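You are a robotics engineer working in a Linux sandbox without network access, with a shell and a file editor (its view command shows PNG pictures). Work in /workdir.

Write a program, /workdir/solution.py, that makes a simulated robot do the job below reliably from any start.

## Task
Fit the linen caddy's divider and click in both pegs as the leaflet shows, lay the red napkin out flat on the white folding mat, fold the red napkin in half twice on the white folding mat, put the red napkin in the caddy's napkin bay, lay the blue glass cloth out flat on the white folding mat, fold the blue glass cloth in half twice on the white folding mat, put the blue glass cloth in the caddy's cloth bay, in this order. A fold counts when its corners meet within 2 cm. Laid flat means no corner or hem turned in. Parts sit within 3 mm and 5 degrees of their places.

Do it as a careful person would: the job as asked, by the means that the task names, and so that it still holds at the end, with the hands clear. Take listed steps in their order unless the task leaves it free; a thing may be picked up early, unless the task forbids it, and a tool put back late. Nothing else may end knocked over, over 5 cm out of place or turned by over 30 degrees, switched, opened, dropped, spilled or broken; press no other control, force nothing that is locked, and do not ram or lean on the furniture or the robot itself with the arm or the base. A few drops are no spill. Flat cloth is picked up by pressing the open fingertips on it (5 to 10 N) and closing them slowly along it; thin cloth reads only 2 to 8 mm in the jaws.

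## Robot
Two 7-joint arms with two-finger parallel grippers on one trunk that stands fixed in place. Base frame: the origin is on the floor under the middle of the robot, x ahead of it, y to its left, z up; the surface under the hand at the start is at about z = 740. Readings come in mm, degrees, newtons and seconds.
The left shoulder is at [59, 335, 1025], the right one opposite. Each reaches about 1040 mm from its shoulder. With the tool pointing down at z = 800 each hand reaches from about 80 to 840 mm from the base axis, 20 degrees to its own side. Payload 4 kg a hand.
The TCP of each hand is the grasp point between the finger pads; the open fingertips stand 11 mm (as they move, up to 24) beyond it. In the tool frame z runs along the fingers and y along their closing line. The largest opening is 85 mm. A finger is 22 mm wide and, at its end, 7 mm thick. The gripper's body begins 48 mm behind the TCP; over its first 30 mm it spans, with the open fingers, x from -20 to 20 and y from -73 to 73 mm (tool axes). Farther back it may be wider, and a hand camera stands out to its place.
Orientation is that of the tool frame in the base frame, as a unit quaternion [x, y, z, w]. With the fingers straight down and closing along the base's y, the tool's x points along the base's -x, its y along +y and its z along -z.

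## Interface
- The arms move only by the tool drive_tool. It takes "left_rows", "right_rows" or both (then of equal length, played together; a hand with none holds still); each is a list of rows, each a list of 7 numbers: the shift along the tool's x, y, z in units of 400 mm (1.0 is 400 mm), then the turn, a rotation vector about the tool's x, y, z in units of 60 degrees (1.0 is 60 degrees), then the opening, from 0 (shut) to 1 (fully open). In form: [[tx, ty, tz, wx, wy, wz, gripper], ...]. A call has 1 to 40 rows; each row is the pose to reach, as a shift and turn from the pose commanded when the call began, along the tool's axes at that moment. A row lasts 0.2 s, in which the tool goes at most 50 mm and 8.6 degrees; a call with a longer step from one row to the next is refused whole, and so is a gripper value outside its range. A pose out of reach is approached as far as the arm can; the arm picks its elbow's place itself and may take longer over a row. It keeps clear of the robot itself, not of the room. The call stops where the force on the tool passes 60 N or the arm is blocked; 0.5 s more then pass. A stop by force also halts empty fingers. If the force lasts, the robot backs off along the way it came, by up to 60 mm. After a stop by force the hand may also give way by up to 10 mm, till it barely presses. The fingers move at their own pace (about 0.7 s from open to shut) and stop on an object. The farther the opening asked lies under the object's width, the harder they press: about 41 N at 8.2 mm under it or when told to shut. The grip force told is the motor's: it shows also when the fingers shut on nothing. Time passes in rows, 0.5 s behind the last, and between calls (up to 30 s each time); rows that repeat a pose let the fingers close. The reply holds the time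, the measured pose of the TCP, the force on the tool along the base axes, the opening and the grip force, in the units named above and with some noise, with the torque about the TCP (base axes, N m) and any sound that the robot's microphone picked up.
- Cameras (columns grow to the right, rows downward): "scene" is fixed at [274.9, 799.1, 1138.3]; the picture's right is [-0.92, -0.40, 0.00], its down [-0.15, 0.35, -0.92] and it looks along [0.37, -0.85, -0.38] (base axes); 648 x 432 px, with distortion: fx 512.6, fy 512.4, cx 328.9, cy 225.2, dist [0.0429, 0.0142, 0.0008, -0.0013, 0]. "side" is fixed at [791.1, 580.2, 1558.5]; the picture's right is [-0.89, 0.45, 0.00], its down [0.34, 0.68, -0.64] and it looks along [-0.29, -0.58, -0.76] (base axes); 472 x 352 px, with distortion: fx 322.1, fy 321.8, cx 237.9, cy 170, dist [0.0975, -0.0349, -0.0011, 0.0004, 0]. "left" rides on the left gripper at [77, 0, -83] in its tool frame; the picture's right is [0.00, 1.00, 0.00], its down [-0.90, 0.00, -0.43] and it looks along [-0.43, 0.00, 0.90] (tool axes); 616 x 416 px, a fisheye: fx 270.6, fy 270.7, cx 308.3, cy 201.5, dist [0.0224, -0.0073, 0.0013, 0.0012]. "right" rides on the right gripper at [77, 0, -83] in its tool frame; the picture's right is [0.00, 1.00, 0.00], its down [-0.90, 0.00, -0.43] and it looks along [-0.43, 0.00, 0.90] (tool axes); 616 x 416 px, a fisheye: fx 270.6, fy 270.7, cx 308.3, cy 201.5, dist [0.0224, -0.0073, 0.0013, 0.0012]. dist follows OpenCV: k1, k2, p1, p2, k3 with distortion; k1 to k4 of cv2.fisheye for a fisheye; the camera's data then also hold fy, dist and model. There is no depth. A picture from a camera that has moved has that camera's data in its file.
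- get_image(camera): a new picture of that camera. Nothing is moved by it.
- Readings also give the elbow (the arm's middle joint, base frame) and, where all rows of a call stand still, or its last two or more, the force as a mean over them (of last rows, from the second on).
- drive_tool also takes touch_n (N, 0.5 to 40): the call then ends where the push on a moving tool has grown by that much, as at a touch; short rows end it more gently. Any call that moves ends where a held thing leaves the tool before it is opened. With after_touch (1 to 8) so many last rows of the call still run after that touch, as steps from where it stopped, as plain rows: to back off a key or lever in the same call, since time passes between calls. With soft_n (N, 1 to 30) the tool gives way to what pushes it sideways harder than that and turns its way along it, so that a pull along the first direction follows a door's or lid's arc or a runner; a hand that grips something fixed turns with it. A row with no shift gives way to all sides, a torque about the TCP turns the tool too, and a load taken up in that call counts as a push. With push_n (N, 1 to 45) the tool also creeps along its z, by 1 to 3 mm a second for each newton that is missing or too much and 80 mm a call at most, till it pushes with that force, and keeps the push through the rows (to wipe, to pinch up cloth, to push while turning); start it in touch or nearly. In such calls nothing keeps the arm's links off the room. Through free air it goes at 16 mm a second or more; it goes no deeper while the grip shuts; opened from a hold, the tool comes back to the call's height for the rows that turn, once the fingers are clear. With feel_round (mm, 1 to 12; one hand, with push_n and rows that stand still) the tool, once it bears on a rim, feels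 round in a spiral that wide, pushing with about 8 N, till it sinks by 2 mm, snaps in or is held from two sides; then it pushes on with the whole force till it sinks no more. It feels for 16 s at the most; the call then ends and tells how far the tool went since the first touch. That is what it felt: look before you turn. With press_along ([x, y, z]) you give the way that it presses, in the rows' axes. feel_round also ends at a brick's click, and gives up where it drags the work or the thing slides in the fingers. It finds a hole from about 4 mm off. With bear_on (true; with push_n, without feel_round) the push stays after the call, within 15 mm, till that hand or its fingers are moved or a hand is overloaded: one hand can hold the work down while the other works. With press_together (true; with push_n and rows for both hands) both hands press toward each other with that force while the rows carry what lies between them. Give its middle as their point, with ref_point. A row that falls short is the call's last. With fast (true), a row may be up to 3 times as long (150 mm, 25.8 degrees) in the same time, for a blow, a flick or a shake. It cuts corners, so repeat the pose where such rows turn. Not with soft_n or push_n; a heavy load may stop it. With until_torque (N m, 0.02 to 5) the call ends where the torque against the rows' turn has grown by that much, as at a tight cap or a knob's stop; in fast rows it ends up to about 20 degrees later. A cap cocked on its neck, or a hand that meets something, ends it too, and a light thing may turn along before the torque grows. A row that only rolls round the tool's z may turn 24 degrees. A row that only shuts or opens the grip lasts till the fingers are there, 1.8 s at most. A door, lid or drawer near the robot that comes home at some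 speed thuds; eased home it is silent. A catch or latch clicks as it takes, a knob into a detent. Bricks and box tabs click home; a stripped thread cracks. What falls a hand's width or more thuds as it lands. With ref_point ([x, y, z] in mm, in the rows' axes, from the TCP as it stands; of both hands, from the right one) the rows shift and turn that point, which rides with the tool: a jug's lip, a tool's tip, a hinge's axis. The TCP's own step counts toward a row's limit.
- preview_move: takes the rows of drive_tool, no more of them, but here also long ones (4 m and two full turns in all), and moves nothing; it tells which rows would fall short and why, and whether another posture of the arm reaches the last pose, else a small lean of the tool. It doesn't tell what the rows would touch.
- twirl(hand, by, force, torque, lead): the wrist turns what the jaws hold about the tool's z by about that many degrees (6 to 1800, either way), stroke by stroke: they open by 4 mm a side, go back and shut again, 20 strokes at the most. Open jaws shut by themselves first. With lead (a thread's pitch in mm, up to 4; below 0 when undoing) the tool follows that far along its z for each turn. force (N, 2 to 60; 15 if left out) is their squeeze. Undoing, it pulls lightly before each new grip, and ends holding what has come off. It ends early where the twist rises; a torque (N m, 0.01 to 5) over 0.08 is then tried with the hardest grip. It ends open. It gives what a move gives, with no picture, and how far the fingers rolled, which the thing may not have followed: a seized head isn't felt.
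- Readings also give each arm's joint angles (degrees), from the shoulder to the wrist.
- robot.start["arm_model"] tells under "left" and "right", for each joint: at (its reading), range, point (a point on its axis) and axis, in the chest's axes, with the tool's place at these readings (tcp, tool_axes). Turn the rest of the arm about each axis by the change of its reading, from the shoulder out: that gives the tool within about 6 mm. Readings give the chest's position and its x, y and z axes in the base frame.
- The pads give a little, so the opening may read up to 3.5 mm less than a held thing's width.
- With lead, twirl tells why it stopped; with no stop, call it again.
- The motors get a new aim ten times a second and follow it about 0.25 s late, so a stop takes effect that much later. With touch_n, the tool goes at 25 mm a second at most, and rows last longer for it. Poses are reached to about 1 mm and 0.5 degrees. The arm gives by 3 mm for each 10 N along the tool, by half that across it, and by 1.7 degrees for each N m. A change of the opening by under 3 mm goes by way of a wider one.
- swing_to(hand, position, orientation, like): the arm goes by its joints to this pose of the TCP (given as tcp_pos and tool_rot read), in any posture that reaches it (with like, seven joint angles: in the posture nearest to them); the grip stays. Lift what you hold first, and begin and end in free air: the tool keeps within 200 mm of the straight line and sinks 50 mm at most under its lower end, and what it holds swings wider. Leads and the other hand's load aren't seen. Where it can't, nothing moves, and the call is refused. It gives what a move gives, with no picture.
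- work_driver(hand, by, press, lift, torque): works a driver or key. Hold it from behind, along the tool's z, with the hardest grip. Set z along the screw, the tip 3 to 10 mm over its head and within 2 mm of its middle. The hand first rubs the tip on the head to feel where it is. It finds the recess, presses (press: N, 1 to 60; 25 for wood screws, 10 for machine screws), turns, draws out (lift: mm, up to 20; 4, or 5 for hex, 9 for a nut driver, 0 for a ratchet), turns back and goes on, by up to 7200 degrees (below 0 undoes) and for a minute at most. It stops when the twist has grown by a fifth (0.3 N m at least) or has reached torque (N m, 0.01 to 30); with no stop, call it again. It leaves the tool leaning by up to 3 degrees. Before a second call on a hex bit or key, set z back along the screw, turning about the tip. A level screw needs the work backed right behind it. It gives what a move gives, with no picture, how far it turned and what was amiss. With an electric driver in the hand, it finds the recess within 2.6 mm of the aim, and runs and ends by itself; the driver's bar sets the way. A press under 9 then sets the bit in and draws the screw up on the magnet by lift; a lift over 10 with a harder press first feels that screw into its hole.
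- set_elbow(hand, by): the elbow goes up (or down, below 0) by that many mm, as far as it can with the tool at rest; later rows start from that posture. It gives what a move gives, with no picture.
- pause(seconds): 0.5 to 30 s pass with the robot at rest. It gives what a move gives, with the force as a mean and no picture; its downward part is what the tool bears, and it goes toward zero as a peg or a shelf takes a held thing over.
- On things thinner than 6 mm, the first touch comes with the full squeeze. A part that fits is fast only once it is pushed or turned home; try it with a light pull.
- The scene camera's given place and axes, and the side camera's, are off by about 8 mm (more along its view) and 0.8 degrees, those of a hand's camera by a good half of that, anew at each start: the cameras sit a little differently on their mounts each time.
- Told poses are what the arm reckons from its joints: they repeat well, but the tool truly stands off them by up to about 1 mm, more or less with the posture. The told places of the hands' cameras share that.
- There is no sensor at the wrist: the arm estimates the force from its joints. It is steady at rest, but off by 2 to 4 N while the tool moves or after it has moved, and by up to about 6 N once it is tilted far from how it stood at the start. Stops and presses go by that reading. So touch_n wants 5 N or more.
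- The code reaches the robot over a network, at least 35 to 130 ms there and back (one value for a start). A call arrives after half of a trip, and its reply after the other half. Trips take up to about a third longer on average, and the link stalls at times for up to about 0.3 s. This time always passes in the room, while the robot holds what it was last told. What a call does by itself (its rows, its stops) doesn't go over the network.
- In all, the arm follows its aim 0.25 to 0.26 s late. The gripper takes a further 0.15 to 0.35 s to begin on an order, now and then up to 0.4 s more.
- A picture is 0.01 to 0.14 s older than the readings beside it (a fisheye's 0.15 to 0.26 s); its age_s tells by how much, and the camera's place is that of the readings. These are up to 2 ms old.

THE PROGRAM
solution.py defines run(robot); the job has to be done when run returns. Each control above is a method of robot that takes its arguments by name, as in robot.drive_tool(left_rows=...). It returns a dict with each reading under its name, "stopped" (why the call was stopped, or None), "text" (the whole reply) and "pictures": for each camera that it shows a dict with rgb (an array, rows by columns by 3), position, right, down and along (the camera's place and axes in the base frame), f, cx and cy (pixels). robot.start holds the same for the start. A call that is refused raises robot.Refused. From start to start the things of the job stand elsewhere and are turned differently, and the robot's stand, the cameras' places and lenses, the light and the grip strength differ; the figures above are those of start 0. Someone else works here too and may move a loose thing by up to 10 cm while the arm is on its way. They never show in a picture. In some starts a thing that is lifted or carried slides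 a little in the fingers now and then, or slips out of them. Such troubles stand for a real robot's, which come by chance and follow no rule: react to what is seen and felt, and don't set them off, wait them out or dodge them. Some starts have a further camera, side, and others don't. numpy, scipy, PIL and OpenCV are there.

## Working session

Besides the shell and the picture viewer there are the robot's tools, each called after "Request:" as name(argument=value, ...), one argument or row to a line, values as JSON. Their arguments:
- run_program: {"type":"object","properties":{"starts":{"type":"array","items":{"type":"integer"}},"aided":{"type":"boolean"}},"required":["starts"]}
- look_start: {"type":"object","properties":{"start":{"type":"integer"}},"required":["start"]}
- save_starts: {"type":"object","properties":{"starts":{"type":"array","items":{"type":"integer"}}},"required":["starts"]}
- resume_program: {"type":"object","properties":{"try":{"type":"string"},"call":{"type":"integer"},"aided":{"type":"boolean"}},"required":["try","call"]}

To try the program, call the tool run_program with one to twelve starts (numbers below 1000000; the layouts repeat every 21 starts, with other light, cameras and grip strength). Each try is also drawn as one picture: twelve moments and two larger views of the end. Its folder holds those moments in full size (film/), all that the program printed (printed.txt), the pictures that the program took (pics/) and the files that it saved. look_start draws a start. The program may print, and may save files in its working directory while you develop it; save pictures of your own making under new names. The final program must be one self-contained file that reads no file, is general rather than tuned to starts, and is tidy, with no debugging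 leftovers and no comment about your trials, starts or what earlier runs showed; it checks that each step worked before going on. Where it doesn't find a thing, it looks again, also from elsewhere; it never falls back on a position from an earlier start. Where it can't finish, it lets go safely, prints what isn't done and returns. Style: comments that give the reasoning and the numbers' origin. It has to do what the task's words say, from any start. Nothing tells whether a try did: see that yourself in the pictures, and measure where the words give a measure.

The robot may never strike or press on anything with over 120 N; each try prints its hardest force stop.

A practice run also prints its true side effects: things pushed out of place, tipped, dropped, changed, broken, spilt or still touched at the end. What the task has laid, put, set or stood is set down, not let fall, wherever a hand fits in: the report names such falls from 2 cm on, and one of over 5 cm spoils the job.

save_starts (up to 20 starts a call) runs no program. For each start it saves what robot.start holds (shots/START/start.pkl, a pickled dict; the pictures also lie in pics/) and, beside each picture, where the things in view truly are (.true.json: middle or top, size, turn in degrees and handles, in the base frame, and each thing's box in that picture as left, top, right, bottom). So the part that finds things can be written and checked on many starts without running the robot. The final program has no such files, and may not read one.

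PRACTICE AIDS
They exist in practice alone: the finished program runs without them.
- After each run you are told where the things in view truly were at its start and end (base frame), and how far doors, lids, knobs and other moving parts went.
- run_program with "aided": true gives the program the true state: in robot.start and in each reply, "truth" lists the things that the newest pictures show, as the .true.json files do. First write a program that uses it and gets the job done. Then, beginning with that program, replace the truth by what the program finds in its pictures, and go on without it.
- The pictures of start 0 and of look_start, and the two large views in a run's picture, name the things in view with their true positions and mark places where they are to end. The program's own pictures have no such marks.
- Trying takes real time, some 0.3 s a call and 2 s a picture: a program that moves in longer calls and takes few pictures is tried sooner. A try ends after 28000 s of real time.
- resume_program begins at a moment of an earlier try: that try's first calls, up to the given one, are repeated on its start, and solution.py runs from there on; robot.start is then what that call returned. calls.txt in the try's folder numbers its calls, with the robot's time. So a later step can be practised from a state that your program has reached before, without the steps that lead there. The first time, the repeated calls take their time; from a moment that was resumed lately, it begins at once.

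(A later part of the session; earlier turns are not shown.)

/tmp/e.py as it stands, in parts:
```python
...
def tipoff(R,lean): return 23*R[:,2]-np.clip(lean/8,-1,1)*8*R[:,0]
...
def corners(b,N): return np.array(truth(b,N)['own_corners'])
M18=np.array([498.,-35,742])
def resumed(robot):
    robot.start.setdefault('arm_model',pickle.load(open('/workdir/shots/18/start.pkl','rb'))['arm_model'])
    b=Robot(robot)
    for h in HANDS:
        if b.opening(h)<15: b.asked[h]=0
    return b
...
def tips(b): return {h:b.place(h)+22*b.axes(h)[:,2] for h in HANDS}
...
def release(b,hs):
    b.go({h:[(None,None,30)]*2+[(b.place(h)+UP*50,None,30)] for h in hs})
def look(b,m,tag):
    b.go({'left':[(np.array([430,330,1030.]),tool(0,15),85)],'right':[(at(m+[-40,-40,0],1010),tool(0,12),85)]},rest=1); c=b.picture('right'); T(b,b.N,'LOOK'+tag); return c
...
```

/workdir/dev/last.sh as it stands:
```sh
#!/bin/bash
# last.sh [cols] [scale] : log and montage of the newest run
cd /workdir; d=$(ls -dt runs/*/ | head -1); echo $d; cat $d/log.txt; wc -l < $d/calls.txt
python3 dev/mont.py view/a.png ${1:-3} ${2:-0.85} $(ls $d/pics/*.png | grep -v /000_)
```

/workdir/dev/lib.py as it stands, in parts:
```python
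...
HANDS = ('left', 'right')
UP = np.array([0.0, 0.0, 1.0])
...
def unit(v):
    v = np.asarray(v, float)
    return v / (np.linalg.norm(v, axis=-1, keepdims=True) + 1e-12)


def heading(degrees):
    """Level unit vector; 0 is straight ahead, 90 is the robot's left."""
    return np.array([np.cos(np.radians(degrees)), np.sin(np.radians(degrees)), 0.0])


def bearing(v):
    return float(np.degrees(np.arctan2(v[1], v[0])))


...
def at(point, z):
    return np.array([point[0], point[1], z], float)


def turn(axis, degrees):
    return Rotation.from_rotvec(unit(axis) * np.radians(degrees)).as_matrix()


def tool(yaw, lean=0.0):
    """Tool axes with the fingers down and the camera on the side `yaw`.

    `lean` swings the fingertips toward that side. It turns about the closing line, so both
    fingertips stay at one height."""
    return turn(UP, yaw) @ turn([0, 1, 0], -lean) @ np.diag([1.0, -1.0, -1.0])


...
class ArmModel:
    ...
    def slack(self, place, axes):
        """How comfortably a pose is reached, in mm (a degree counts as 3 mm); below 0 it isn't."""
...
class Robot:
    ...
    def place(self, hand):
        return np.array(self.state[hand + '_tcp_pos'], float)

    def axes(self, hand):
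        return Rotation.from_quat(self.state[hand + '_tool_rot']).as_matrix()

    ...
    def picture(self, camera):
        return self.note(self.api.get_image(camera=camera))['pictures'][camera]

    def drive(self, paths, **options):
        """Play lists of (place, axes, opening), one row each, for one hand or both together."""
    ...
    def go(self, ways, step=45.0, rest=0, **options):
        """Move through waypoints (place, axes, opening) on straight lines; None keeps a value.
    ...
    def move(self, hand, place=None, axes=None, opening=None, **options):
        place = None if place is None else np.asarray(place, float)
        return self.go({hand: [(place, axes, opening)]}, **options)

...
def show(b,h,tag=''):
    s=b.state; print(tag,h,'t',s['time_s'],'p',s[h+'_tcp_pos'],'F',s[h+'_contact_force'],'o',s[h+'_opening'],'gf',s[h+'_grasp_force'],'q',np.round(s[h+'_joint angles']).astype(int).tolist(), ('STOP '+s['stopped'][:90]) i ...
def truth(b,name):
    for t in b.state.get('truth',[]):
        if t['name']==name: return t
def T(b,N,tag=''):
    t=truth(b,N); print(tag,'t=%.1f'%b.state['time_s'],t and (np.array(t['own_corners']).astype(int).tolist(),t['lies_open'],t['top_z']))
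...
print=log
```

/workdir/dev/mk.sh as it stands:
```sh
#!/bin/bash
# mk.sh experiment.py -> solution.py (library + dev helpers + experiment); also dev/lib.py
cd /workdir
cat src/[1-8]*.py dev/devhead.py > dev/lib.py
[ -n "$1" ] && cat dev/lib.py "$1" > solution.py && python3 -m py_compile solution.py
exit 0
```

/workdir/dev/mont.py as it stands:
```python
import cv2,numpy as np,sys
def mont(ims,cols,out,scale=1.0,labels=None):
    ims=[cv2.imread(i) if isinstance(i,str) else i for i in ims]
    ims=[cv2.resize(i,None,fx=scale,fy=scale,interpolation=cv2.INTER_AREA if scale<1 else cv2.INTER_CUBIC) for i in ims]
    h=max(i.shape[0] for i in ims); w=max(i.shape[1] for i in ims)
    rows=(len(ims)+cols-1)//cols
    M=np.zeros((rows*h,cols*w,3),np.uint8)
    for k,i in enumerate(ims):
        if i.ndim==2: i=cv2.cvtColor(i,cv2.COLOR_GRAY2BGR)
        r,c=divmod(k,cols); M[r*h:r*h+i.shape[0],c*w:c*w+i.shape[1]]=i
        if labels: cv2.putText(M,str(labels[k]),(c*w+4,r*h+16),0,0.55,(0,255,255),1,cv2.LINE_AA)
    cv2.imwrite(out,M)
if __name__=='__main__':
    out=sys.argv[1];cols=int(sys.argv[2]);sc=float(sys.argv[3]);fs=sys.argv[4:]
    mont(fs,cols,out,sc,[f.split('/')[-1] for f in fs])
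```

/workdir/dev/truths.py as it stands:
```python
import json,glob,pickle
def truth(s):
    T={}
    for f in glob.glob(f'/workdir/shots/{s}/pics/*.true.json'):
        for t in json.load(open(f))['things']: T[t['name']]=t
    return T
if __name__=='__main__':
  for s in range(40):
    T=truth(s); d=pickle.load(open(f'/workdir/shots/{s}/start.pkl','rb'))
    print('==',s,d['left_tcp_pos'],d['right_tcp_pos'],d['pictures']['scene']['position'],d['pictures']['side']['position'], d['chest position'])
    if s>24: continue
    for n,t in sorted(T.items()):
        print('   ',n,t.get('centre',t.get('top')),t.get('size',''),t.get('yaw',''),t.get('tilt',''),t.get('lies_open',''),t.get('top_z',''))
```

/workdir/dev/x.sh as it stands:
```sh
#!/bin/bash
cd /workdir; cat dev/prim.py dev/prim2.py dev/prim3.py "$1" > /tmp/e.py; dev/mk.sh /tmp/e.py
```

Request:
resume_program(
  try="016_start2",
  call=57,
  aided=true,
)

```text
start 2: the program ran to its end; ended at 150 s after 9 calls; force stops 0; side effects: none; picture: runs/017_start2/film.png
truly, at the start (base frame, mm): caddy divider middle [738.0, -37.0, 779.0], turned -89.0 degrees; red marker peg middle [790.0, 111.0, 754.0], turned -141.0 degrees; blue marker peg middle [710.0, 88.0, 754.0], turned 102.0 degrees; red napkin middle [448.0, -328.0, 759.0], its own corners [[470.0, -340.0, 741.0], [372.0, -248.0, 741.0], [367.0, -292.0, 741.0], [442.0, -377.0, 741.0]], 25% lying open; white folding mat top [497.0, -35.0, 742.0], turned 90.0 degrees; caddy's napkin bay top [439.0, 253.0, 744.0], turned 90.0 degrees; blue glass cloth middle [591.0, -462.0, 762.0], its own corners [[521.0, -461.0, 743.0], [560.0, -524.0, 741.0], [642.0, -514.0, 741.0], [577.0, -440.0, 741.0]], 23% lying open; caddy's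 cloth bay top [635.0, 253.0, 744.0], turned 90.0 degrees; descaler carton middle [439.0, 540.0, 749.0], turned -4.0 degrees; brown mailer right inner wall middle [462.0, 652.0, 741.0], turned to 0.0 degrees (shut 90.0, open 0.0); brown mailer right wall top middle [462.0, 689.0, 741.0], turned to 0.0 degrees (shut 90.0, open 0.0); test strip case middle [564.0, 545.0, 748.0], turned 5.0 degrees; brown mailer right outer wall middle [462.0, 727.0, 741.0], turned to -0.0 degrees (shut 90.0, open 0.0); brown mailer right front ear middle [375.0, 741.0, 741.0], turned to -0.0 degrees (shut 90.0, open 0.0); brown mailer right back ear middle [549.0, 741.0, 741.0], turned to 0.0 degrees (shut 90.0, open 0.0); brown mailer right lid wing middle [637.0, 747.0, 741.0], turned to 0.0 degrees (shut 90.0, open 0.0)
truly, at the end (base frame, mm): caddy divider middle [738.0, -37.0, 779.0], turned -89.0 degrees; red marker peg middle [790.0, 111.0, 754.0], turned -141.0 degrees; blue marker peg middle [710.0, 88.0, 754.0], turned 102.0 degrees; red napkin middle [448.0, -328.0, 759.0], its own corners [[470.0, -340.0, 741.0], [372.0, -248.0, 741.0], [367.0, -292.0, 741.0], [442.0, -377.0, 741.0]], 25% lying open; white folding mat top [497.0, -35.0, 742.0], turned 90.0 degrees; caddy's napkin bay top [440.0, 253.0, 744.0], turned 90.0 degrees; blue glass cloth middle [413.0, 27.0, 749.0], its own corners [[348.0, 94.0, 757.0], [352.0, 80.0, 764.0], [347.0, 80.0, 764.0], [346.0, 96.0, 749.0]], 28% lying open; caddy's cloth bay top [636.0, 253.0, 744.0], turned 90.0 degrees; linen caddy middle [538.0, 266.0, 760.0], turned 0.0 degrees; descaler carton middle [439.0, 540.0, 749.0], turned -4.0 degrees; test strip case middle [564.0, 545.0, 748.0], turned 5.0 degrees; parts holder middle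 [721.0, -37.0, 754.0], turned -89.0 degrees; brown mailer right inner wall middle [462.0, 652.0, 741.0], turned to 0.0 degrees (shut 90.0, open 0.0)
truly, parts that move: brown mailer right inner wall turns from 90 (shut) to 0 (open) degrees: 0 at the start, 0 to 0 on the way, 0 at the end; brown mailer right wall top turns from 90 (shut) to 0 (open) degrees: 0 at the start, 0 to 0 on the way, 0 at the end; brown mailer right outer wall turns from 90 (shut) to 0 (open) degrees: -0 at the start, -0 to -0 on the way, -0 at the end; brown mailer right front ear turns from 90 (shut) to 0 (open) degrees: -0 at the start, -0 to -0 on the way, -0 at the end; brown mailer right back ear turns from 90 (shut) to 0 (open) degrees: 0 at the start, 0 to 0 on the way, 0 at the end; brown mailer right lid wing turns from 90 (shut) to 0 (open) degrees: 0 at the start, 0 to 0 on the way, 0 at the end
```

```bash
cd /workdir; dev/last.sh 3 0.8
```

```text
runs/017_start2/
 t=136.4 ([[347, 93, 749], [339, -160, 749], [335, -167, 752], [346, 96, 749]], 0.52, 766.0)
pinch dt 3.5 right t 142.3 p [401.3, -138.3, 767.8] F [-1.4, -5.0, 5.3] o 3.5 gf 15.7 q [27, 36, 2, 120, -16, 22, -12] 
 t=142.3 ([[347, 93, 749], [353, -156, 751], [356, -166, 744], [346, 96, 749]], 0.48, 769.0)
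over t=146.5 ([[348, 90, 766], [349, 60, 772], [353, 41, 773], [346, 96, 749]], 0.28, 780.0)
released t=148.5 ([[348, 94, 757], [352, 80, 764], [347, 80, 764], [346, 96, 749]], 0.28, 779.0)
LOOKa t=150.3 ([[348, 94, 757], [352, 80, 764], [347, 80, 764], [346, 96, 749]], 0.28, 779.0)
35.208672285079956
66
```

View /workdir/view/a.png

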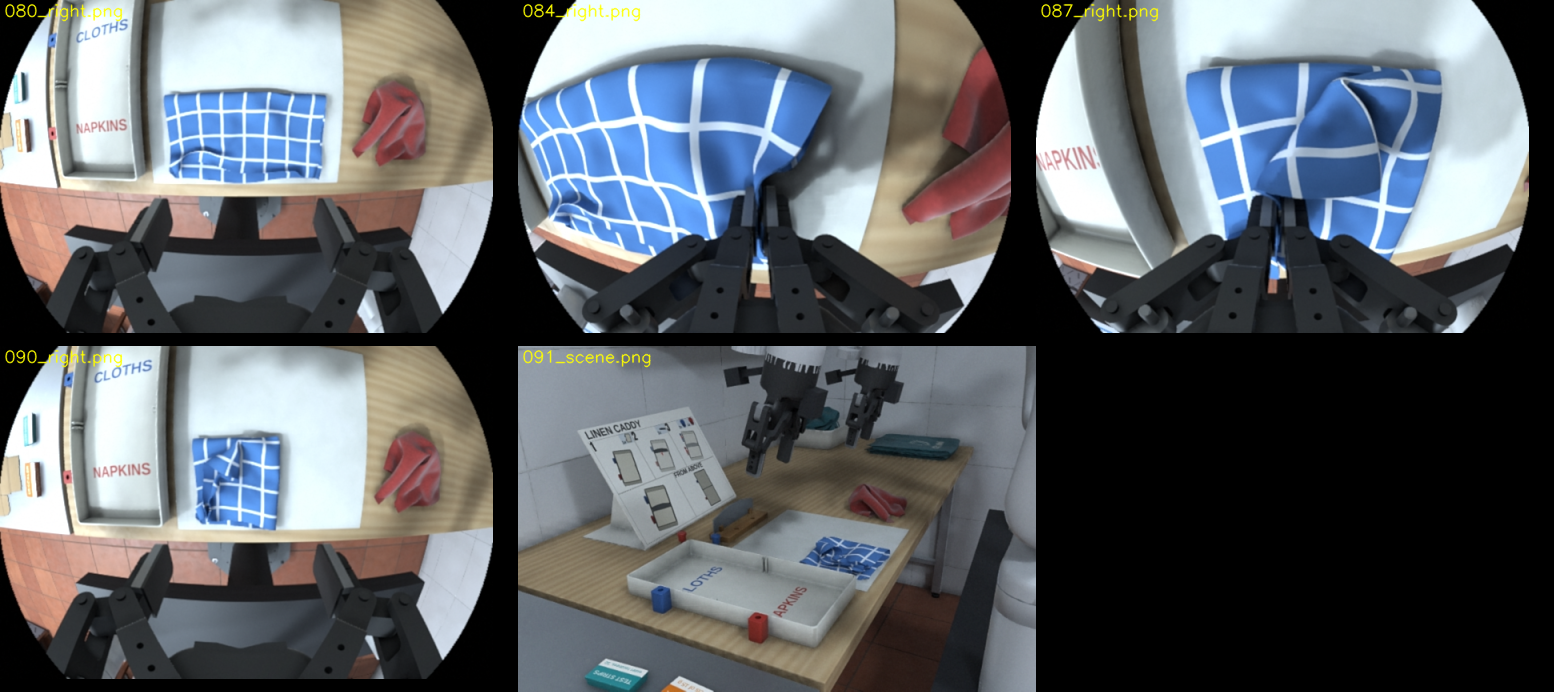

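```bash
cd /workdir; cat >> dev/prim3.py <<'E'
def hem_pinch2(b,P,w=44,out=8,tilt=6,n=11,push=7,z=742,keep=1.0):
    """P: hand->(edge point, inward unit, yaw, lean)"""
    Q={}
    for h,(p,u,yaw,l) in P.items():
        c=at(p,z)+u*(w/2-out); R=turn(np.cross(u,UP),tilt)@tool(yaw,l); Q[h]=(c-tipoff(R,l),R); print(h,'slack',b.arm[h].slack(*Q[h]))
    b.go({h:[(q+UP*70,R,w),(q+UP*14,R,w),(q+UP*5,R,w)] for h,(q,R) in Q.items()},rest=1)
    t0=b.state['time_s']
    gs=[w]*3+list(np.linspace(w,0,n+1))[1:]+[0]
    b.drive({h:[(b.place(h)+[0.3*(i%2),0,0]+keep*P[h][1]*(w-g)/2,b.axes(h),g) for i,g in enumerate(gs)] for h in P},push_n=push)
    for h in P: show(b,h,'pinch dt %.1f'%(b.state['time_s']-t0))
def arc2(b,B,H,zend,n=8):
    A=tips(b); legs=[]
    for s in np.linspace(0,1,n+1)[1:]:
        z=742+H*np.sin(np.pi*s)**0.8+(zend-742)*s if s<1 else zend
        legs.append({h:(at(A[h]+(B[h]-A[h])*s,z)-22*b.axes(h)[:,2],None,None) for h in B})
    return {h:[l[h] for l in legs] for h in B}
E
cat > dev/e14.py <<'E'
def run(robot):
    t0=time.time()
    b=resumed(robot); b.N=N='blue glass cloth'; m=M18
    cs=corners(b,N); T(b,N)
    ex=unit(at(cs[0]+cs[1]-cs[2]-cs[3],0)); ey=np.cross(UP,ex); a=bearing(ex); S=45
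    b.move('right',[620,-200,950])
    hem_pinch2(b,{'right':(cs[1]-S*ex,ey,a,0),'left':(cs[2]+S*ex,ey,a,10)},w=38,out=6,tilt=3); T(b,N); cs=corners(b,N)
    b.go(arc2(b,{'right':cs[0]-S*ex-35*ey,'left':cs[3]+S*ex-35*ey},95,752),step=25,rest=1); T(b,N,'over'); show(b,'left'); b.picture('left'); b.picture('scene')
    release(b,HANDS); T(b,N,'released'); b.move('left',b.place('left')+[0,100,100]); look(b,m+[-20,90,0],'a'); b.picture('scene')
    cs=corners(b,N); t=truth(b,N); print(t); print(time.time()-t0)
E
dev/x.sh dev/e14.py
```

```text
(no output)
```

Request:
resume_program(
  try="014_start2",
  call=48,
  aided=true,
)

```text
start 2: the program ran to its end; ended at 134 s after 11 calls; force stops 0; side effects: none; picture: runs/018_start2/film.png
truly, at the start (base frame, mm): caddy divider middle [738.0, -37.0, 779.0], turned -89.0 degrees; red marker peg middle [790.0, 111.0, 754.0], turned -141.0 degrees; blue marker peg middle [710.0, 88.0, 754.0], turned 102.0 degrees; red napkin middle [448.0, -328.0, 759.0], its own corners [[470.0, -340.0, 741.0], [372.0, -248.0, 741.0], [367.0, -292.0, 741.0], [442.0, -377.0, 741.0]], 25% lying open; white folding mat top [497.0, -35.0, 742.0], turned 90.0 degrees; caddy's napkin bay top [439.0, 253.0, 744.0], turned 90.0 degrees; blue glass cloth middle [591.0, -462.0, 762.0], its own corners [[521.0, -461.0, 743.0], [560.0, -524.0, 741.0], [642.0, -514.0, 741.0], [577.0, -440.0, 741.0]], 23% lying open; caddy's cloth bay top [635.0, 253.0, 744.0], turned 90.0 degrees; descaler carton middle [439.0, 540.0, 749.0], turned -4.0 degrees; brown mailer right inner wall middle [462.0, 652.0, 741.0], turned to 0.0 degrees (shut 90.0, open 0.0); brown mailer right wall top middle [462.0, 689.0, 741.0], turned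 to 0.0 degrees (shut 90.0, open 0.0); test strip case middle [564.0, 545.0, 748.0], turned 5.0 degrees; brown mailer right outer wall middle [462.0, 727.0, 741.0], turned to -0.0 degrees (shut 90.0, open 0.0); brown mailer right front ear middle [375.0, 741.0, 741.0], turned to -0.0 degrees (shut 90.0, open 0.0); brown mailer right back ear middle [549.0, 741.0, 741.0], turned to 0.0 degrees (shut 90.0, open 0.0); brown mailer right lid wing middle [637.0, 747.0, 741.0], turned to 0.0 degrees (shut 90.0, open 0.0)
truly, at the end (base frame, mm): caddy divider middle [738.0, -37.0, 779.0], turned -89.0 degrees; red marker peg middle [790.0, 111.0, 754.0], turned -141.0 degrees; blue marker peg middle [710.0, 88.0, 754.0], turned 102.0 degrees; red napkin middle [448.0, -328.0, 759.0], its own corners [[470.0, -340.0, 741.0], [372.0, -248.0, 741.0], [367.0, -292.0, 741.0], [442.0, -377.0, 741.0]], 25% lying open; white folding mat top [497.0, -35.0, 742.0], turned 90.0 degrees; caddy's napkin bay top [440.0, 253.0, 744.0], turned 90.0 degrees; blue glass cloth middle [486.0, 38.0, 747.0], its own corners [[647.0, 108.0, 747.0], [624.0, 39.0, 759.0], [348.0, 100.0, 745.0], [343.0, 94.0, 750.0]], 47% lying open; caddy's cloth bay top [636.0, 253.0, 744.0], turned 90.0 degrees; linen caddy middle [538.0, 266.0, 760.0], turned 0.0 degrees; descaler carton middle [439.0, 540.0, 749.0], turned -4.0 degrees; test strip case middle [564.0, 545.0, 748.0], turned 5.0 degrees; parts holder middle [721.0, -37.0, 754.0], turned -89.0 degrees; brown mailer right inner wall middle [462.0, 652.0, 741.0], turned to 0.0 degrees (shut 90.0, open 0.0)
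truly, parts that move: brown mailer right inner wall turns from 90 (shut) to 0 (open) degrees: 0 at the start, 0 to 0 on the way, 0 at the end; brown mailer right wall top turns from 90 (shut) to 0 (open) degrees: 0 at the start, 0 to 0 on the way, 0 at the end; brown mailer right outer wall turns from 90 (shut) to 0 (open) degrees: -0 at the start, -0 to -0 on the way, -0 at the end; brown mailer right front ear turns from 90 (shut) to 0 (open) degrees: -0 at the start, -0 to -0 on the way, -0 at the end; brown mailer right back ear turns from 90 (shut) to 0 (open) degrees: 0 at the start, 0 to 0 on the way, 0 at the end; brown mailer right lid wing turns from 90 (shut) to 0 (open) degrees: 0 at the start, 0 to 0 on the way, 0 at the end
```

```bash
cd /workdir; dev/last.sh 3 0.8
```

```text
runs/018_start2/
 t=114.5 ([[647, 106, 752], [637, -159, 753], [334, -166, 753], [345, 96, 750]], 0.98, 755.0)
right slack 102.54292392328111
left slack 105.28845427546742
pinch dt 4.1 right t 124.1 p [593.7, -132.8, 767.1] F [-0.4, -6.3, 6.4] o 2.1 gf 39.1 q [19, 51, 0, 81, -3, 46, -16] 
pinch dt 4.1 left t 124.1 p [387.2, -135.7, 768.8] F [0.3, -2.1, 6.1] o 2.4 gf 44.6 q [53, 52, -13, 82, 28, 48, -82] 
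 t=124.1 ([[646, 106, 753], [618, -141, 760], [347, -153, 761], [344, 93, 749]], 0.88, 762.0)
over t=128.0 ([[646, 108, 747], [623, 65, 764], [360, 84, 771], [344, 93, 749]], 0.45, 771.0)
 left t 128.0 p [385.1, 61.0, 771.0] F [2.0, -1.6, 0.8] o 2.4 gf 44.8 q [41, 38, -8, 116, 34, 26, -80] 
released t=130.1 ([[647, 108, 747], [624, 39, 759], [348, 100, 745], [343, 94, 750]], 0.47, 765.0)
LOOKa t=133.4 ([[647, 108, 747], [624, 39, 759], [348, 100, 745], [343, 94, 750]], 0.47, 765.0)
{'name': 'blue glass cloth', 'centre': [486.0, 38.0, 747.0], 'corners': [[336.0, 90.0, 743.0], [329.0, -24.0, 746.0], [638.0, -18.0, 753.0], [647.0, 108.0, 747.0]], 'top_z': 765.0, 'own_corners': [[647.0, 108.0, 747.0], [624.0, 39.0, 759.0], [348.0, 100.0, 745.0], [343.0, 94.0, 750.0]], 'lies_open': 0.47}
45.89122438430786
59
```

View /workdir/view/a.png

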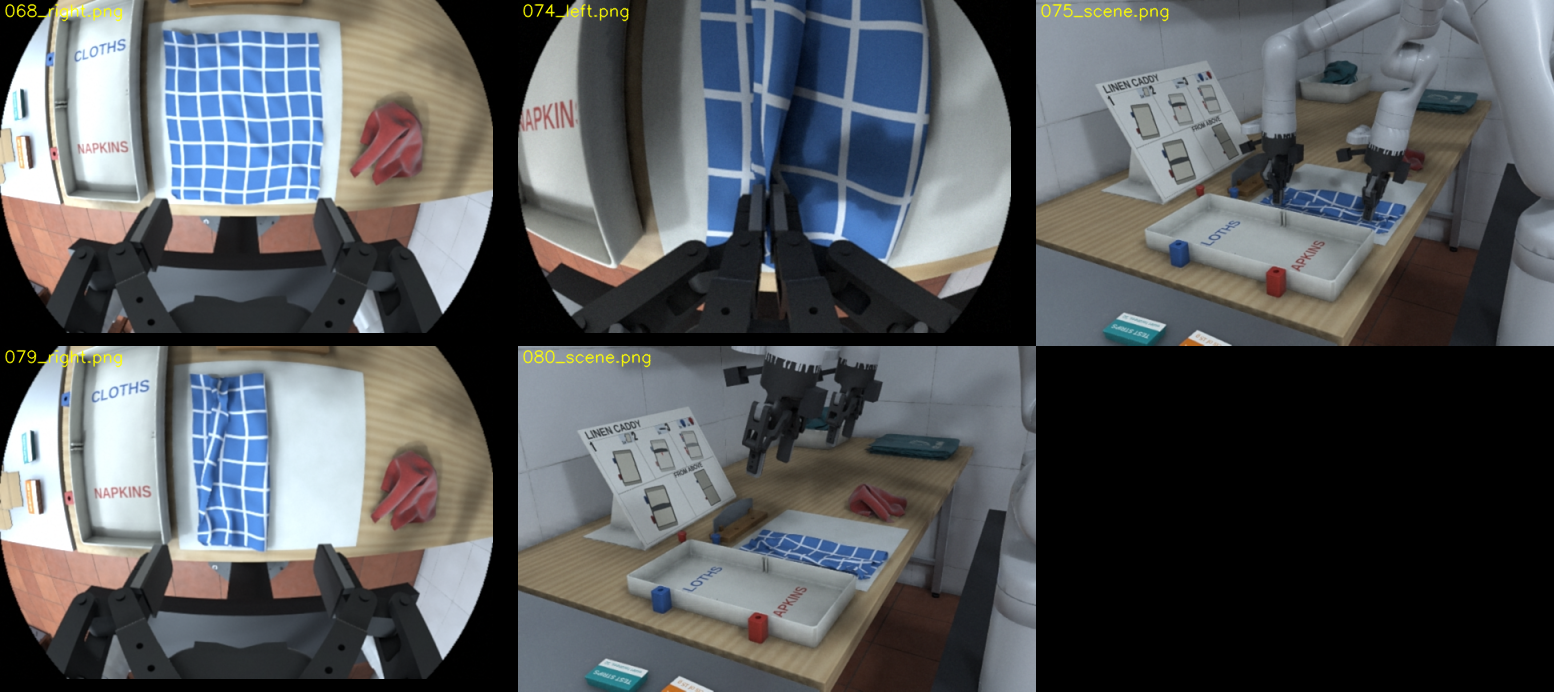

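```bash
cd /workdir; python3 - <<'E'
import sys; sys.path.insert(0,'dev')
from truths import truth
for s in range(21):
    t=truth(s)
    m=t['white folding mat']['top']
    f=lambda n:[round(t[n]['centre'][i]-m[i]) for i in (0,1)]+[round(t[n]['yaw'])] if n in t else None
    print(s,m,'holder',f('parts holder'),'div',f('caddy divider'),'red',f('red marker peg'),'blue',f('blue marker peg'))
E
```

```text
0 [498.0, -35.0, 742.0] holder [222, 5, -86] div [239, 6, -86] red [304, -44, -17] blue [129, -122, 151]
1 [398.0, -135.0, 742.0] holder [210, 0, -90] div [227, 0, -90] red [102, -123, -87] blue [32, -33, 79]
2 [497.0, -35.0, 742.0] holder None div [241, -2, -89] red [293, 146, -141] blue [213, 123, 102]
3 [448.0, -35.0, 742.0] holder [220, -39, -94] div [237, -41, -94] red [299, -27, 161] blue [221, 150, 66]
4 [498.0, -135.0, 742.0] holder None div [227, 0, -90] red [114, -132, 0] blue [281, 139, -92]
5 [548.0, -185.0, 742.0] holder [206, 39, -90] div [223, 39, -90] red [312, -38, 11] blue [117, -72, -57]
6 [498.0, -35.0, 742.0] holder [205, 16, -89] div [222, 16, -89] red [291, 47, 161] blue [298, -30, -132]
7 [448.0, -35.0, 742.0] holder [210, 0, -90] div [227, 0, -90] red [277, -25, -167] blue [194, -203, -154]
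8 [498.0, -85.0, 742.0] holder None div [220, -11, -89] red [223, -146, 170] blue [300, -8, -102]
9 [448.0, -35.0, 742.0] holder None div [221, 15, -89] red [39, -7, 91] blue [289, -105, -1]
10 [598.0, -85.0, 742.0] holder None div [222, -57, -88] red [269, 84, -16] blue [29, -78, 10]
11 [598.0, -35.0, 742.0] holder None div [227, 0, -90] red [64, -129, -58] blue [299, 89, -162]
12 [398.0, -135.0, 742.0] holder [210, 0, -90] div [227, 0, -90] red [266, -17, 131] blue [221, -141, -166]
13 [448.0, -135.0, 742.0] holder [222, 23, -94] div [239, 21, -94] red [253, -143, -161] blue [293, -85, 173]
14 [548.0, -35.0, 742.0] holder None div [236, 50, -98] red [100, -44, -107] blue [261, -144, 153]
15 [448.0, -35.0, 742.0] holder [210, 0, -90] div [227, 0, -90] red [161, -20, 92] blue [237, -198, -25]
16 [447.0, 15.0, 742.0] holder [210, 0, -90] div [227, 0, -90] red [305, -38, -85] blue [67, -32, -7]
17 [547.0, -135.0, 742.0] holder [213, -1, -93] div [230, -1, -93] red [54, -25, 90] blue [60, -87, -49]
18 [498.0, -35.0, 742.0] holder [210, 0, -90] div [227, 0, -90] red [257, -128, 36] blue [248, 154, -7]
19 [448.0, -85.0, 742.0] holder [210, 0, -90] div [227, 0, -90] red [291, 213, 74] blue [77, -33, -27]
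20 [498.0, -135.0, 742.0] holder None div [220, 52, -90] red [274, 77, -129] blue [231, -127, -54]
```

```bash
cd /workdir; cat >> dev/prim3.py <<'E'
def carry_over(b,B,H,zend,pitch,n=8,wipe=32,g=20,zw=None):
    A=tips(b); legs=[]; U={h:unit(at(B[h]-A[h],0)) for h in B}; R0={h:b.axes(h) for h in B}
    for s in np.linspace(0,1,n+1)[1:]:
        z=742+H*np.sin(np.pi*s)**0.8+(zend-742)*s if s<1 else zend
        leg={}
        for h in B:
            R=turn(np.cross(UP,U[h]),pitch[h]*s)@R0[h]; leg[h]=(at(A[h]+(B[h]-A[h])*s,z)-22*R[:,2],R,None)
        legs.append(leg)
    b.go({h:[l[h] for l in legs] for h in B},step=25,rest=1); T(b,b.N,'over')
    for h in B: show(b,h)
    b.picture('left')
    P={h:b.place(h) for h in B}; R={h:b.axes(h) for h in B}
    b.drive({h:[(P[h]+U[h]*k*g/8,R[h],g) for k in (0,1,2,3,4,4)] for h in B}); T(b,b.N,'open')
    b.go({h:[(P[h]+U[h]*(g/2+wipe),None,None),(P[h]+U[h]*(g/2+wipe)+UP*50,None,None)] for h in B},step=12); T(b,b.N,'wiped')
    for h in B: show(b,h)
def fold2(b,m,S=28,w=44,out=8,d=36,lean=14,far_to_near=True,pitch=15,tilt=6):
    N=b.N; t=truth(b,N); q=np.array(t['corners'],float); q[:,2]=742; c=q.mean(0)
    g=lambda sx,sy: max(q,key=lambda p:(p-c)@[sx,sy,0])
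    s=1 if far_to_near else -1
    al,ar,bl,br=g(s,1),g(s,-1),g(-s,1),g(-s,-1); u=unit(bl+br-al-ar); e=unit(al-ar); e2=unit(bl-br); a=bearing(-s*u)
    b.go({'left':[(at(al+[0,60,0],900),tool(a+90,-lean),None)],'right':[(at(ar-[0,60,0],900),tool(a-90,-lean),None)]})
    hem_pinch2(b,{'left':(al-S*e,u,a+90,-lean),'right':(ar+S*e,u,a-90,-lean)},w=w,out=out,tilt=tilt); T(b,N); b.picture('scene')
    carry_over(b,{'left':bl-S*e2-d*u,'right':br+S*e2-d*u},110,758,{h:pitch+tilt for h in HANDS})
E
cat > dev/e15.py <<'E'
def run(robot):
    t0=time.time()
    b=resumed(robot); b.N=N='blue glass cloth'; m=M18
    cs=corners(b,N); T(b,N)
    ex=unit(at(cs[0]+cs[1]-cs[2]-cs[3],0)); ey=np.cross(UP,ex); a=bearing(ex); S=45
    b.move('right',[620,-200,950])
    hem_pinch2(b,{'right':(cs[1]-S*ex,ey,a,0),'left':(cs[2]+S*ex,ey,a,10)},w=38,out=6,tilt=3); T(b,N); cs=corners(b,N)
    carry_over(b,{'right':cs[0]-S*ex-35*ey,'left':cs[3]+S*ex-35*ey},95,751,{h:18 for h in HANDS})
    b.move('left',b.place('left')+[0,100,100]); look(b,m+[-20,90,0],'a'); b.picture('scene')
    b.go({'right':[(np.array([520,-150,1000.]),tool(-90,-14),None)]})
    fold2(b,m); b.move('left',b.place('left')+[0,100,100]); look(b,m+[-80,90,0],'a'); b.picture('scene')
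    t=truth(b,N); print(t); print(time.time()-t0)
E
dev/x.sh dev/e15.py
```

```text
(no output)
```

Request:
resume_program(
  try="014_start2",
  call=48,
  aided=true,
)

```text
start 2: the program ran to its end; ended at 166 s after 24 calls; force stops 0; side effects: none; picture: runs/019_start2/film.png
truly, at the start (base frame, mm): caddy divider middle [738.0, -37.0, 779.0], turned -89.0 degrees; red marker peg middle [790.0, 111.0, 754.0], turned -141.0 degrees; blue marker peg middle [710.0, 88.0, 754.0], turned 102.0 degrees; red napkin middle [448.0, -328.0, 759.0], its own corners [[470.0, -340.0, 741.0], [372.0, -248.0, 741.0], [367.0, -292.0, 741.0], [442.0, -377.0, 741.0]], 25% lying open; white folding mat top [497.0, -35.0, 742.0], turned 90.0 degrees; caddy's napkin bay top [439.0, 253.0, 744.0], turned 90.0 degrees; blue glass cloth middle [591.0, -462.0, 762.0], its own corners [[521.0, -461.0, 743.0], [560.0, -524.0, 741.0], [642.0, -514.0, 741.0], [577.0, -440.0, 741.0]], 23% lying open; caddy's cloth bay top [635.0, 253.0, 744.0], turned 90.0 degrees; descaler carton middle [439.0, 540.0, 749.0], turned -4.0 degrees; brown mailer right inner wall middle [462.0, 652.0, 741.0], turned to 0.0 degrees (shut 90.0, open 0.0); brown mailer right wall top middle [462.0, 689.0, 741.0], turned to 0.0 degrees (shut 90.0, open 0.0); test strip case middle [564.0, 545.0, 748.0], turned 5.0 degrees; brown mailer right outer wall middle [462.0, 727.0, 741.0], turned to -0.0 degrees (shut 90.0, open 0.0); brown mailer right front ear middle [375.0, 741.0, 741.0], turned to -0.0 degrees (shut 90.0, open 0.0); brown mailer right back ear middle [549.0, 741.0, 741.0], turned to 0.0 degrees (shut 90.0, open 0.0); brown mailer right lid wing middle [637.0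, 747.0, 741.0], turned to 0.0 degrees (shut 90.0, open 0.0)
truly, at the end (base frame, mm): caddy divider middle [738.0, -37.0, 779.0], turned -89.0 degrees; red marker peg middle [790.0, 111.0, 754.0], turned -141.0 degrees; blue marker peg middle [710.0, 88.0, 754.0], turned 102.0 degrees; red napkin middle [448.0, -328.0, 759.0], its own corners [[470.0, -340.0, 741.0], [372.0, -248.0, 741.0], [367.0, -292.0, 741.0], [442.0, -377.0, 741.0]], 25% lying open; white folding mat top [497.0, -35.0, 742.0], turned 90.0 degrees; caddy's napkin bay top [440.0, 253.0, 744.0], turned 90.0 degrees; blue glass cloth middle [408.0, 50.0, 748.0], its own corners [[346.0, 127.0, 747.0], [333.0, 107.0, 749.0], [341.0, 115.0, 745.0], [345.0, 120.0, 749.0]], 27% lying open; caddy's cloth bay top [636.0, 253.0, 744.0], turned 90.0 degrees; linen caddy middle [538.0, 266.0, 760.0], turned 0.0 degrees; descaler carton middle [439.0, 540.0, 749.0], turned -4.0 degrees; test strip case middle [564.0, 545.0, 748.0], turned 5.0 degrees; brown mailer right inner wall middle [462.0, 652.0, 741.0], turned to 0.0 degrees (shut 90.0, open 0.0); parts holder middle [721.0, -37.0, 754.0], turned -89.0 degrees
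truly, parts that move: brown mailer right inner wall turns from 90 (shut) to 0 (open) degrees: 0 at the start, 0 to 0 on the way, 0 at the end; brown mailer right wall top turns from 90 (shut) to 0 (open) degrees: 0 at the start, 0 to 0 on the way, 0 at the end; brown mailer right outer wall turns from 90 (shut) to 0 (open) degrees: -0 at the start, -0 to -0 on the way, -0 at the end; brown mailer right front ear turns from 90 (shut) to 0 (open) degrees: -0 at the start, -0 to -0 on the way, -0 at the end; brown mailer right back ear turns from 90 (shut) to 0 (open) degrees: 0 at the start, 0 to 0 on the way, 0 at the end; brown mailer right lid wing turns from 90 (shut) to 0 (open) degrees: 0 at the start, 0 to 0 on the way, 0 at the end
```

```bash
cd /workdir; dev/last.sh 4 0.7
```

```text
runs/019_start2/
 t=114.5 ([[647, 106, 752], [637, -159, 753], [334, -166, 753], [345, 96, 750]], 0.98, 755.0)
right slack 102.54292392328111
left slack 105.28845427546742
pinch dt 3.6 right t 123.6 p [592.4, -131.7, 767.0] F [-1.8, -5.5, 7.0] o 2.1 gf 37.7 q [19, 51, 0, 81, -3, 46, -15] 
pinch dt 3.6 left t 123.6 p [386.6, -137.0, 768.7] F [-0.2, -3.8, 6.2] o 7.3 gf 27.1 q [53, 52, -13, 82, 28, 47, -82] 
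 t=123.6 ([[647, 106, 753], [622, -135, 771], [355, -131, 781], [344, 96, 749]], 0.89, 781.0)
over t=127.7 ([[647, 107, 747], [628, 72, 772], [362, 92, 753], [345, 96, 749]], 0.49, 772.0)
 right t 127.7 p [600.5, 77.9, 769.1] F [-2.6, -1.9, 0.8] o 2.1 gf 36.8 q [42, 82, 8, 11, 2, 97, -39] 
 left t 127.7 p [385.4, 72.0, 770.2] F [2.6, -2.1, 3.6] o 7.3 gf 26.9 q [26, 36, -10, 129, 28, -1, -65] 
open t=130.7 ([[645, 118, 747], [631, 90, 770], [361, 102, 745], [344, 106, 749]], 0.51, 770.0)
SHORT ['row 1 (row 1: joint 4 at its end (1 is at the shoulder); short by 13.0 mm and 0.0 degrees)']
wiped t=131.4 ([[645, 118, 747], [630, 90, 770], [360, 113, 745], [345, 118, 749]], 0.51, 770.0)
 right t 131.4 p [599.5, 86.4, 769.0] F [0.1, -2.6, 1.9] o 20.3 gf 0.1 q [42, 86, 12, 1, -1, 103, -39] 
 left t 131.4 p [384.3, 92.1, 770.3] F [-2.2, -1.4, 0.5] o 20.3 gf 0.1 q [23, 35, -10, 131, 30, -3, -64] 
LOOKa t=135.8 ([[646, 117, 747], [635, 98, 753], [357, 116, 745], [346, 120, 749]], 0.51, 760.0)
left slack 95.3327730406154
right slack 77.13414824157144
pinch dt 3.6 left t 148.2 p [612.2, 80.4, 769.7] F [2.1, -5.1, 6.3] o 2.8 gf 13.5 q [5, 60, -24, 69, 6, 55, -110] 
pinch dt 3.6 right t 148.2 p [603.3, 8.2, 769.0] F [2.9, 0.3, 6.7] o 2.4 gf 13.0 q [34, 60, 21, 64, -39, 62, -96] 
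 t=148.2 ([[626, 106, 754], [611, 89, 765], [357, 116, 745], [346, 120, 749]], 0.47, 765.0)
over t=152.6 ([[370, 130, 763], [361, 108, 771], [345, 115, 745], [346, 120, 749]], 0.27, 771.0)
 left t 152.6 p [360.0, 99.4, 775.9] F [-2.2, -7.8, -0.4] o 2.8 gf 13.1 q [27, 34, -8, 140, 4, -14, -123] 
 right t 152.6 p [351.6, 16.6, 777.4] F [-0.5, 7.7, 1.2] o 2.4 gf 13.1 q [52, 36, 0, 126, -48, -4, -93] 
open t=156.4 ([[347, 125, 754], [346, 105, 767], [343, 115, 745], [346, 120, 749]], 0.27, 767.0)
wiped t=160.4 ([[346, 127, 747], [333, 107, 749], [341, 115, 745], [345, 120, 749]], 0.27, 766.0)
 left t 160.4 p [318.2, 102.3, 825.9] F [-1.7, -1.8, -0.7] o 19.6 gf 0.0 q [10, 26, -36, 143, -64, -13, -61] 
 right t 160.4 p [309.0, 18.2, 828.3] F [-1.3, -0.5, -0.9] o 19.6 gf 0.0 q [76, 27, 24, 129, -51, 8, -97] 
LOOKa t=166.2 ([[346, 127, 747], [333, 107, 749], [341, 115, 745], [345, 120, 749]], 0.27, 766.0)
{'name': 'blue glass cloth', 'centre': [408.0, 50.0, 748.0], 'corners': [[322.0, -10.0, 755.0], [475.0, -23.0, 754.0], [491.0, 114.0, 747.0], [346.0, 127.0, 747.0]], 'top_z': 766.0, 'own_corners': [[346.0, 127.0, 747.0], [333.0, 107.0, 749.0], [341.0, 115.0, 745.0], [345.0, 120.0, 749.0]], 'lies_open': 0.27}
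107.09523510932922
72
```

View /workdir/view/a.png

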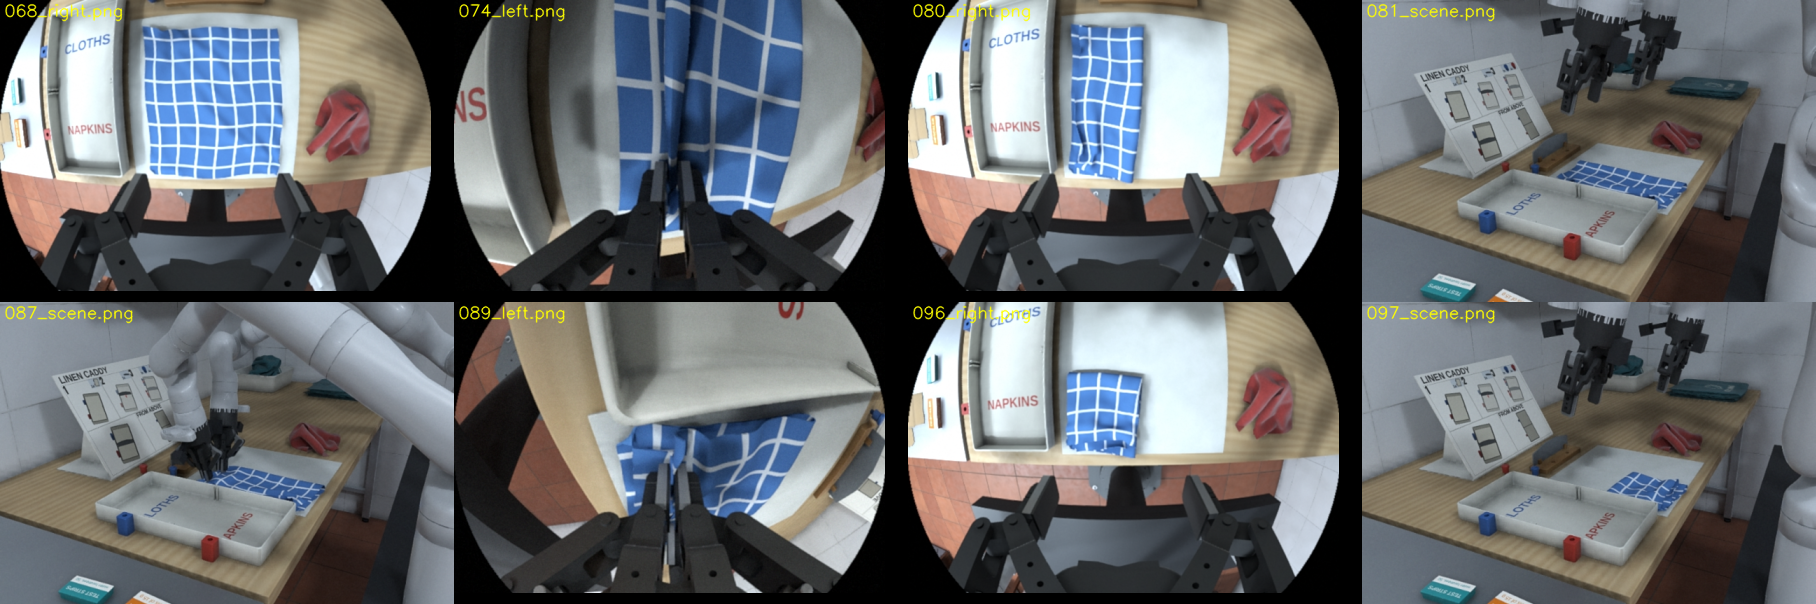

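```bash
cd /workdir; cat > dev/e16.py <<'E'
def run(robot):
    t0=time.time()
    b=resumed(robot); b.N=N='blue glass cloth'; m=M18; h='left'
    b.move('right',[420,-300,1000])
    p=np.array([483,45,742.]); u=heading(175); bay=np.array([636,253,744.])
    b.move(h,[480,80,900],tool(85,0))
    hem_pinch2(b,{h:(p,u,85,0)},w=48,out=8,tilt=6); T(b,N); b.picture(h)
    q=b.place(h); R=tool(85,0)
    b.go({h:[(q+u*20+UP*50,R,None),(q+u*40+UP*110,R,None),(q+u*40+UP*190,R,None)]},step=25,rest=2); T(b,N,'hang'); show(b,h); b.picture('scene')
    # body trails toward -y
    R=tool(180-5+5-180,0)
    yaw=0; way=np.array([0,-1.,0])
    b.go({h:[(at(bay-way*40,q[2]+190),R,None)]},step=30,rest=2); T(b,N,'above'); show(b,h); b.picture('scene')
    R2=turn(np.cross(UP,way),15)@R
    b.go({h:[(at(bay-way*45,744+125+22),R,None),(at(bay-way*0,744+90+22),R2,None),(at(bay+way*32,744+40+22),R2,None),(at(bay+way*38,744+14+22),R2,None)]},step=15,rest=1); T(b,N,'down'); show(b,h); b.picture('scene'); b.picture(h)
    P=b.place(h); g=22
    b.drive({h:[(P+way*k*g/8,R2,g) for k in (0,1,2,3,4,4)]}); T(b,N,'open')
    b.go({h:[(P+way*25+UP*6,None,None),(P+way*25+UP*60,None,None)]},step=12)
    b.move(h,at(bay+[-40,0,0],950),tool(0,12),85,rest=1); T(b,N,'end'); b.picture(h); b.picture('scene'); print(truth(b,N)); print(time.time()-t0)
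E
dev/x.sh dev/e16.py
```

```text
(no output)
```

Request:
resume_program(
  try="019_start2",
  call=72,
  aided=true,
)

```text
start 2: the program ran to its end; ended at 193 s after 17 calls; force stops 0; side effects: none; picture: runs/020_start2/film.png
truly, at the start (base frame, mm): caddy divider middle [738.0, -37.0, 779.0], turned -89.0 degrees; red marker peg middle [790.0, 111.0, 754.0], turned -141.0 degrees; blue marker peg middle [710.0, 88.0, 754.0], turned 102.0 degrees; red napkin middle [448.0, -328.0, 759.0], its own corners [[470.0, -340.0, 741.0], [372.0, -248.0, 741.0], [367.0, -292.0, 741.0], [442.0, -377.0, 741.0]], 25% lying open; white folding mat top [497.0, -35.0, 742.0], turned 90.0 degrees; caddy's napkin bay top [439.0, 253.0, 744.0], turned 90.0 degrees; blue glass cloth middle [591.0, -462.0, 762.0], its own corners [[521.0, -461.0, 743.0], [560.0, -524.0, 741.0], [642.0, -514.0, 741.0], [577.0, -440.0, 741.0]], 23% lying open; caddy's cloth bay top [635.0, 253.0, 744.0], turned 90.0 degrees; descaler carton middle [439.0, 540.0, 749.0], turned -4.0 degrees; brown mailer right inner wall middle [462.0, 652.0, 741.0], turned to 0.0 degrees (shut 90.0, open 0.0); brown mailer right wall top middle [462.0, 689.0, 741.0], turned to 0.0 degrees (shut 90.0, open 0.0); test strip case middle [564.0, 545.0, 748.0], turned 5.0 degrees; brown mailer right outer wall middle [462.0, 727.0, 741.0], turned to -0.0 degrees (shut 90.0, open 0.0); brown mailer right front ear middle [375.0, 741.0, 741.0], turned to -0.0 degrees (shut 90.0, open 0.0); brown mailer right back ear middle [549.0, 741.0, 741.0], turned to 0.0 degrees (shut 90.0, open 0.0); brown mailer right lid wing middle [637.0, 747.0, 741.0], turned to 0.0 degrees (shut 90.0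, open 0.0)
truly, at the end (base frame, mm): caddy divider middle [738.0, -37.0, 779.0], turned -89.0 degrees; red marker peg middle [790.0, 111.0, 754.0], turned -141.0 degrees; blue marker peg middle [710.0, 88.0, 754.0], turned 102.0 degrees; red napkin middle [448.0, -328.0, 759.0], its own corners [[470.0, -340.0, 741.0], [372.0, -248.0, 741.0], [367.0, -292.0, 741.0], [442.0, -377.0, 741.0]], 25% lying open; white folding mat top [497.0, -35.0, 742.0], turned 90.0 degrees; caddy's napkin bay top [440.0, 253.0, 744.0], turned 90.0 degrees; blue glass cloth middle [635.0, 255.0, 753.0], its own corners [[719.0, 309.0, 746.0], [680.0, 312.0, 745.0], [696.0, 298.0, 745.0], [692.0, 294.0, 745.0]], 24% lying open; caddy's cloth bay top [636.0, 253.0, 744.0], turned 90.0 degrees; linen caddy middle [538.0, 265.0, 760.0], turned 0.0 degrees; test strip case middle [564.0, 545.0, 748.0], turned 5.0 degrees; parts holder middle [721.0, -37.0, 754.0], turned -89.0 degrees; descaler carton middle [439.0, 540.0, 749.0], turned -4.0 degrees
truly, parts that move: brown mailer right inner wall turns from 90 (shut) to 0 (open) degrees: 0 at the start, 0 to 0 on the way, 0 at the end; brown mailer right wall top turns from 90 (shut) to 0 (open) degrees: 0 at the start, 0 to 0 on the way, 0 at the end; brown mailer right outer wall turns from 90 (shut) to 0 (open) degrees: -0 at the start, -0 to -0 on the way, -0 at the end; brown mailer right front ear turns from 90 (shut) to 0 (open) degrees: -0 at the start, -0 to -0 on the way, -0 at the end; brown mailer right back ear turns from 90 (shut) to 0 (open) degrees: 0 at the start, 0 to 0 on the way, 0 at the end; brown mailer right lid wing turns from 90 (shut) to 0 (open) degrees: 0 at the start, 0 to 0 on the way, 0 at the end
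```

```bash
cd /workdir; dev/last.sh 4 0.7
```

```text
runs/020_start2/
left slack 107.51201236121938
pinch dt 3.5 left t 177.3 p [447.4, 46.8, 768.8] F [3.5, -0.6, 7.0] o 7.7 gf 18.3 q [52, 48, 30, 95, -33, 50, -92] 
 t=177.3 ([[347, 130, 746], [333, 107, 749], [341, 116, 745], [347, 122, 749]], 0.24, 770.0)
hang t=180.3 ([[408, 129, 821], [399, 98, 802], [421, 104, 805], [417, 104, 798]], 0.09, 953.0)
 left t 180.3 p [405.7, 50.0, 954.3] F [0.7, -0.7, -0.9] o 6.6 gf 14.3 q [66, 27, 40, 95, -19, 66, -106] 
above t=183.7 ([[711, 291, 824], [683, 311, 807], [692, 290, 809], [696, 290, 804]], 0.09, 959.0)
 left t 183.7 p [636.9, 292.9, 959.9] F [-0.6, -2.3, -1.3] o 3.5 gf 44.8 q [13, 41, 20, 64, -13, 77, 5] 
down t=187.5 ([[719, 318, 745], [680, 312, 745], [696, 298, 745], [692, 294, 745]], 0.23, 788.0)
 left t 187.5 p [634.8, 214.5, 780.9] F [-2.7, -1.0, 3.3] o 3.5 gf 44.7 q [30, 58, 25, 69, -8, 60, -12] 
open t=189.4 ([[718, 318, 745], [680, 312, 745], [696, 298, 745], [692, 294, 745]], 0.24, 789.0)
end t=192.8 ([[719, 309, 746], [680, 312, 745], [696, 298, 745], [692, 294, 745]], 0.24, 790.0)
{'name': 'blue glass cloth', 'centre': [635.0, 255.0, 753.0], 'corners': [[569.0, 187.0, 756.0], [692.0, 176.0, 752.0], [719.0, 309.0, 746.0], [570.0, 319.0, 746.0]], 'top_z': 790.0, 'own_corners': [[719.0, 309.0, 746.0], [680.0, 312.0, 745.0], [696.0, 298.0, 745.0], [692.0, 294.0, 745.0]], 'lies_open': 0.24}
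65.73161268234253
89
```

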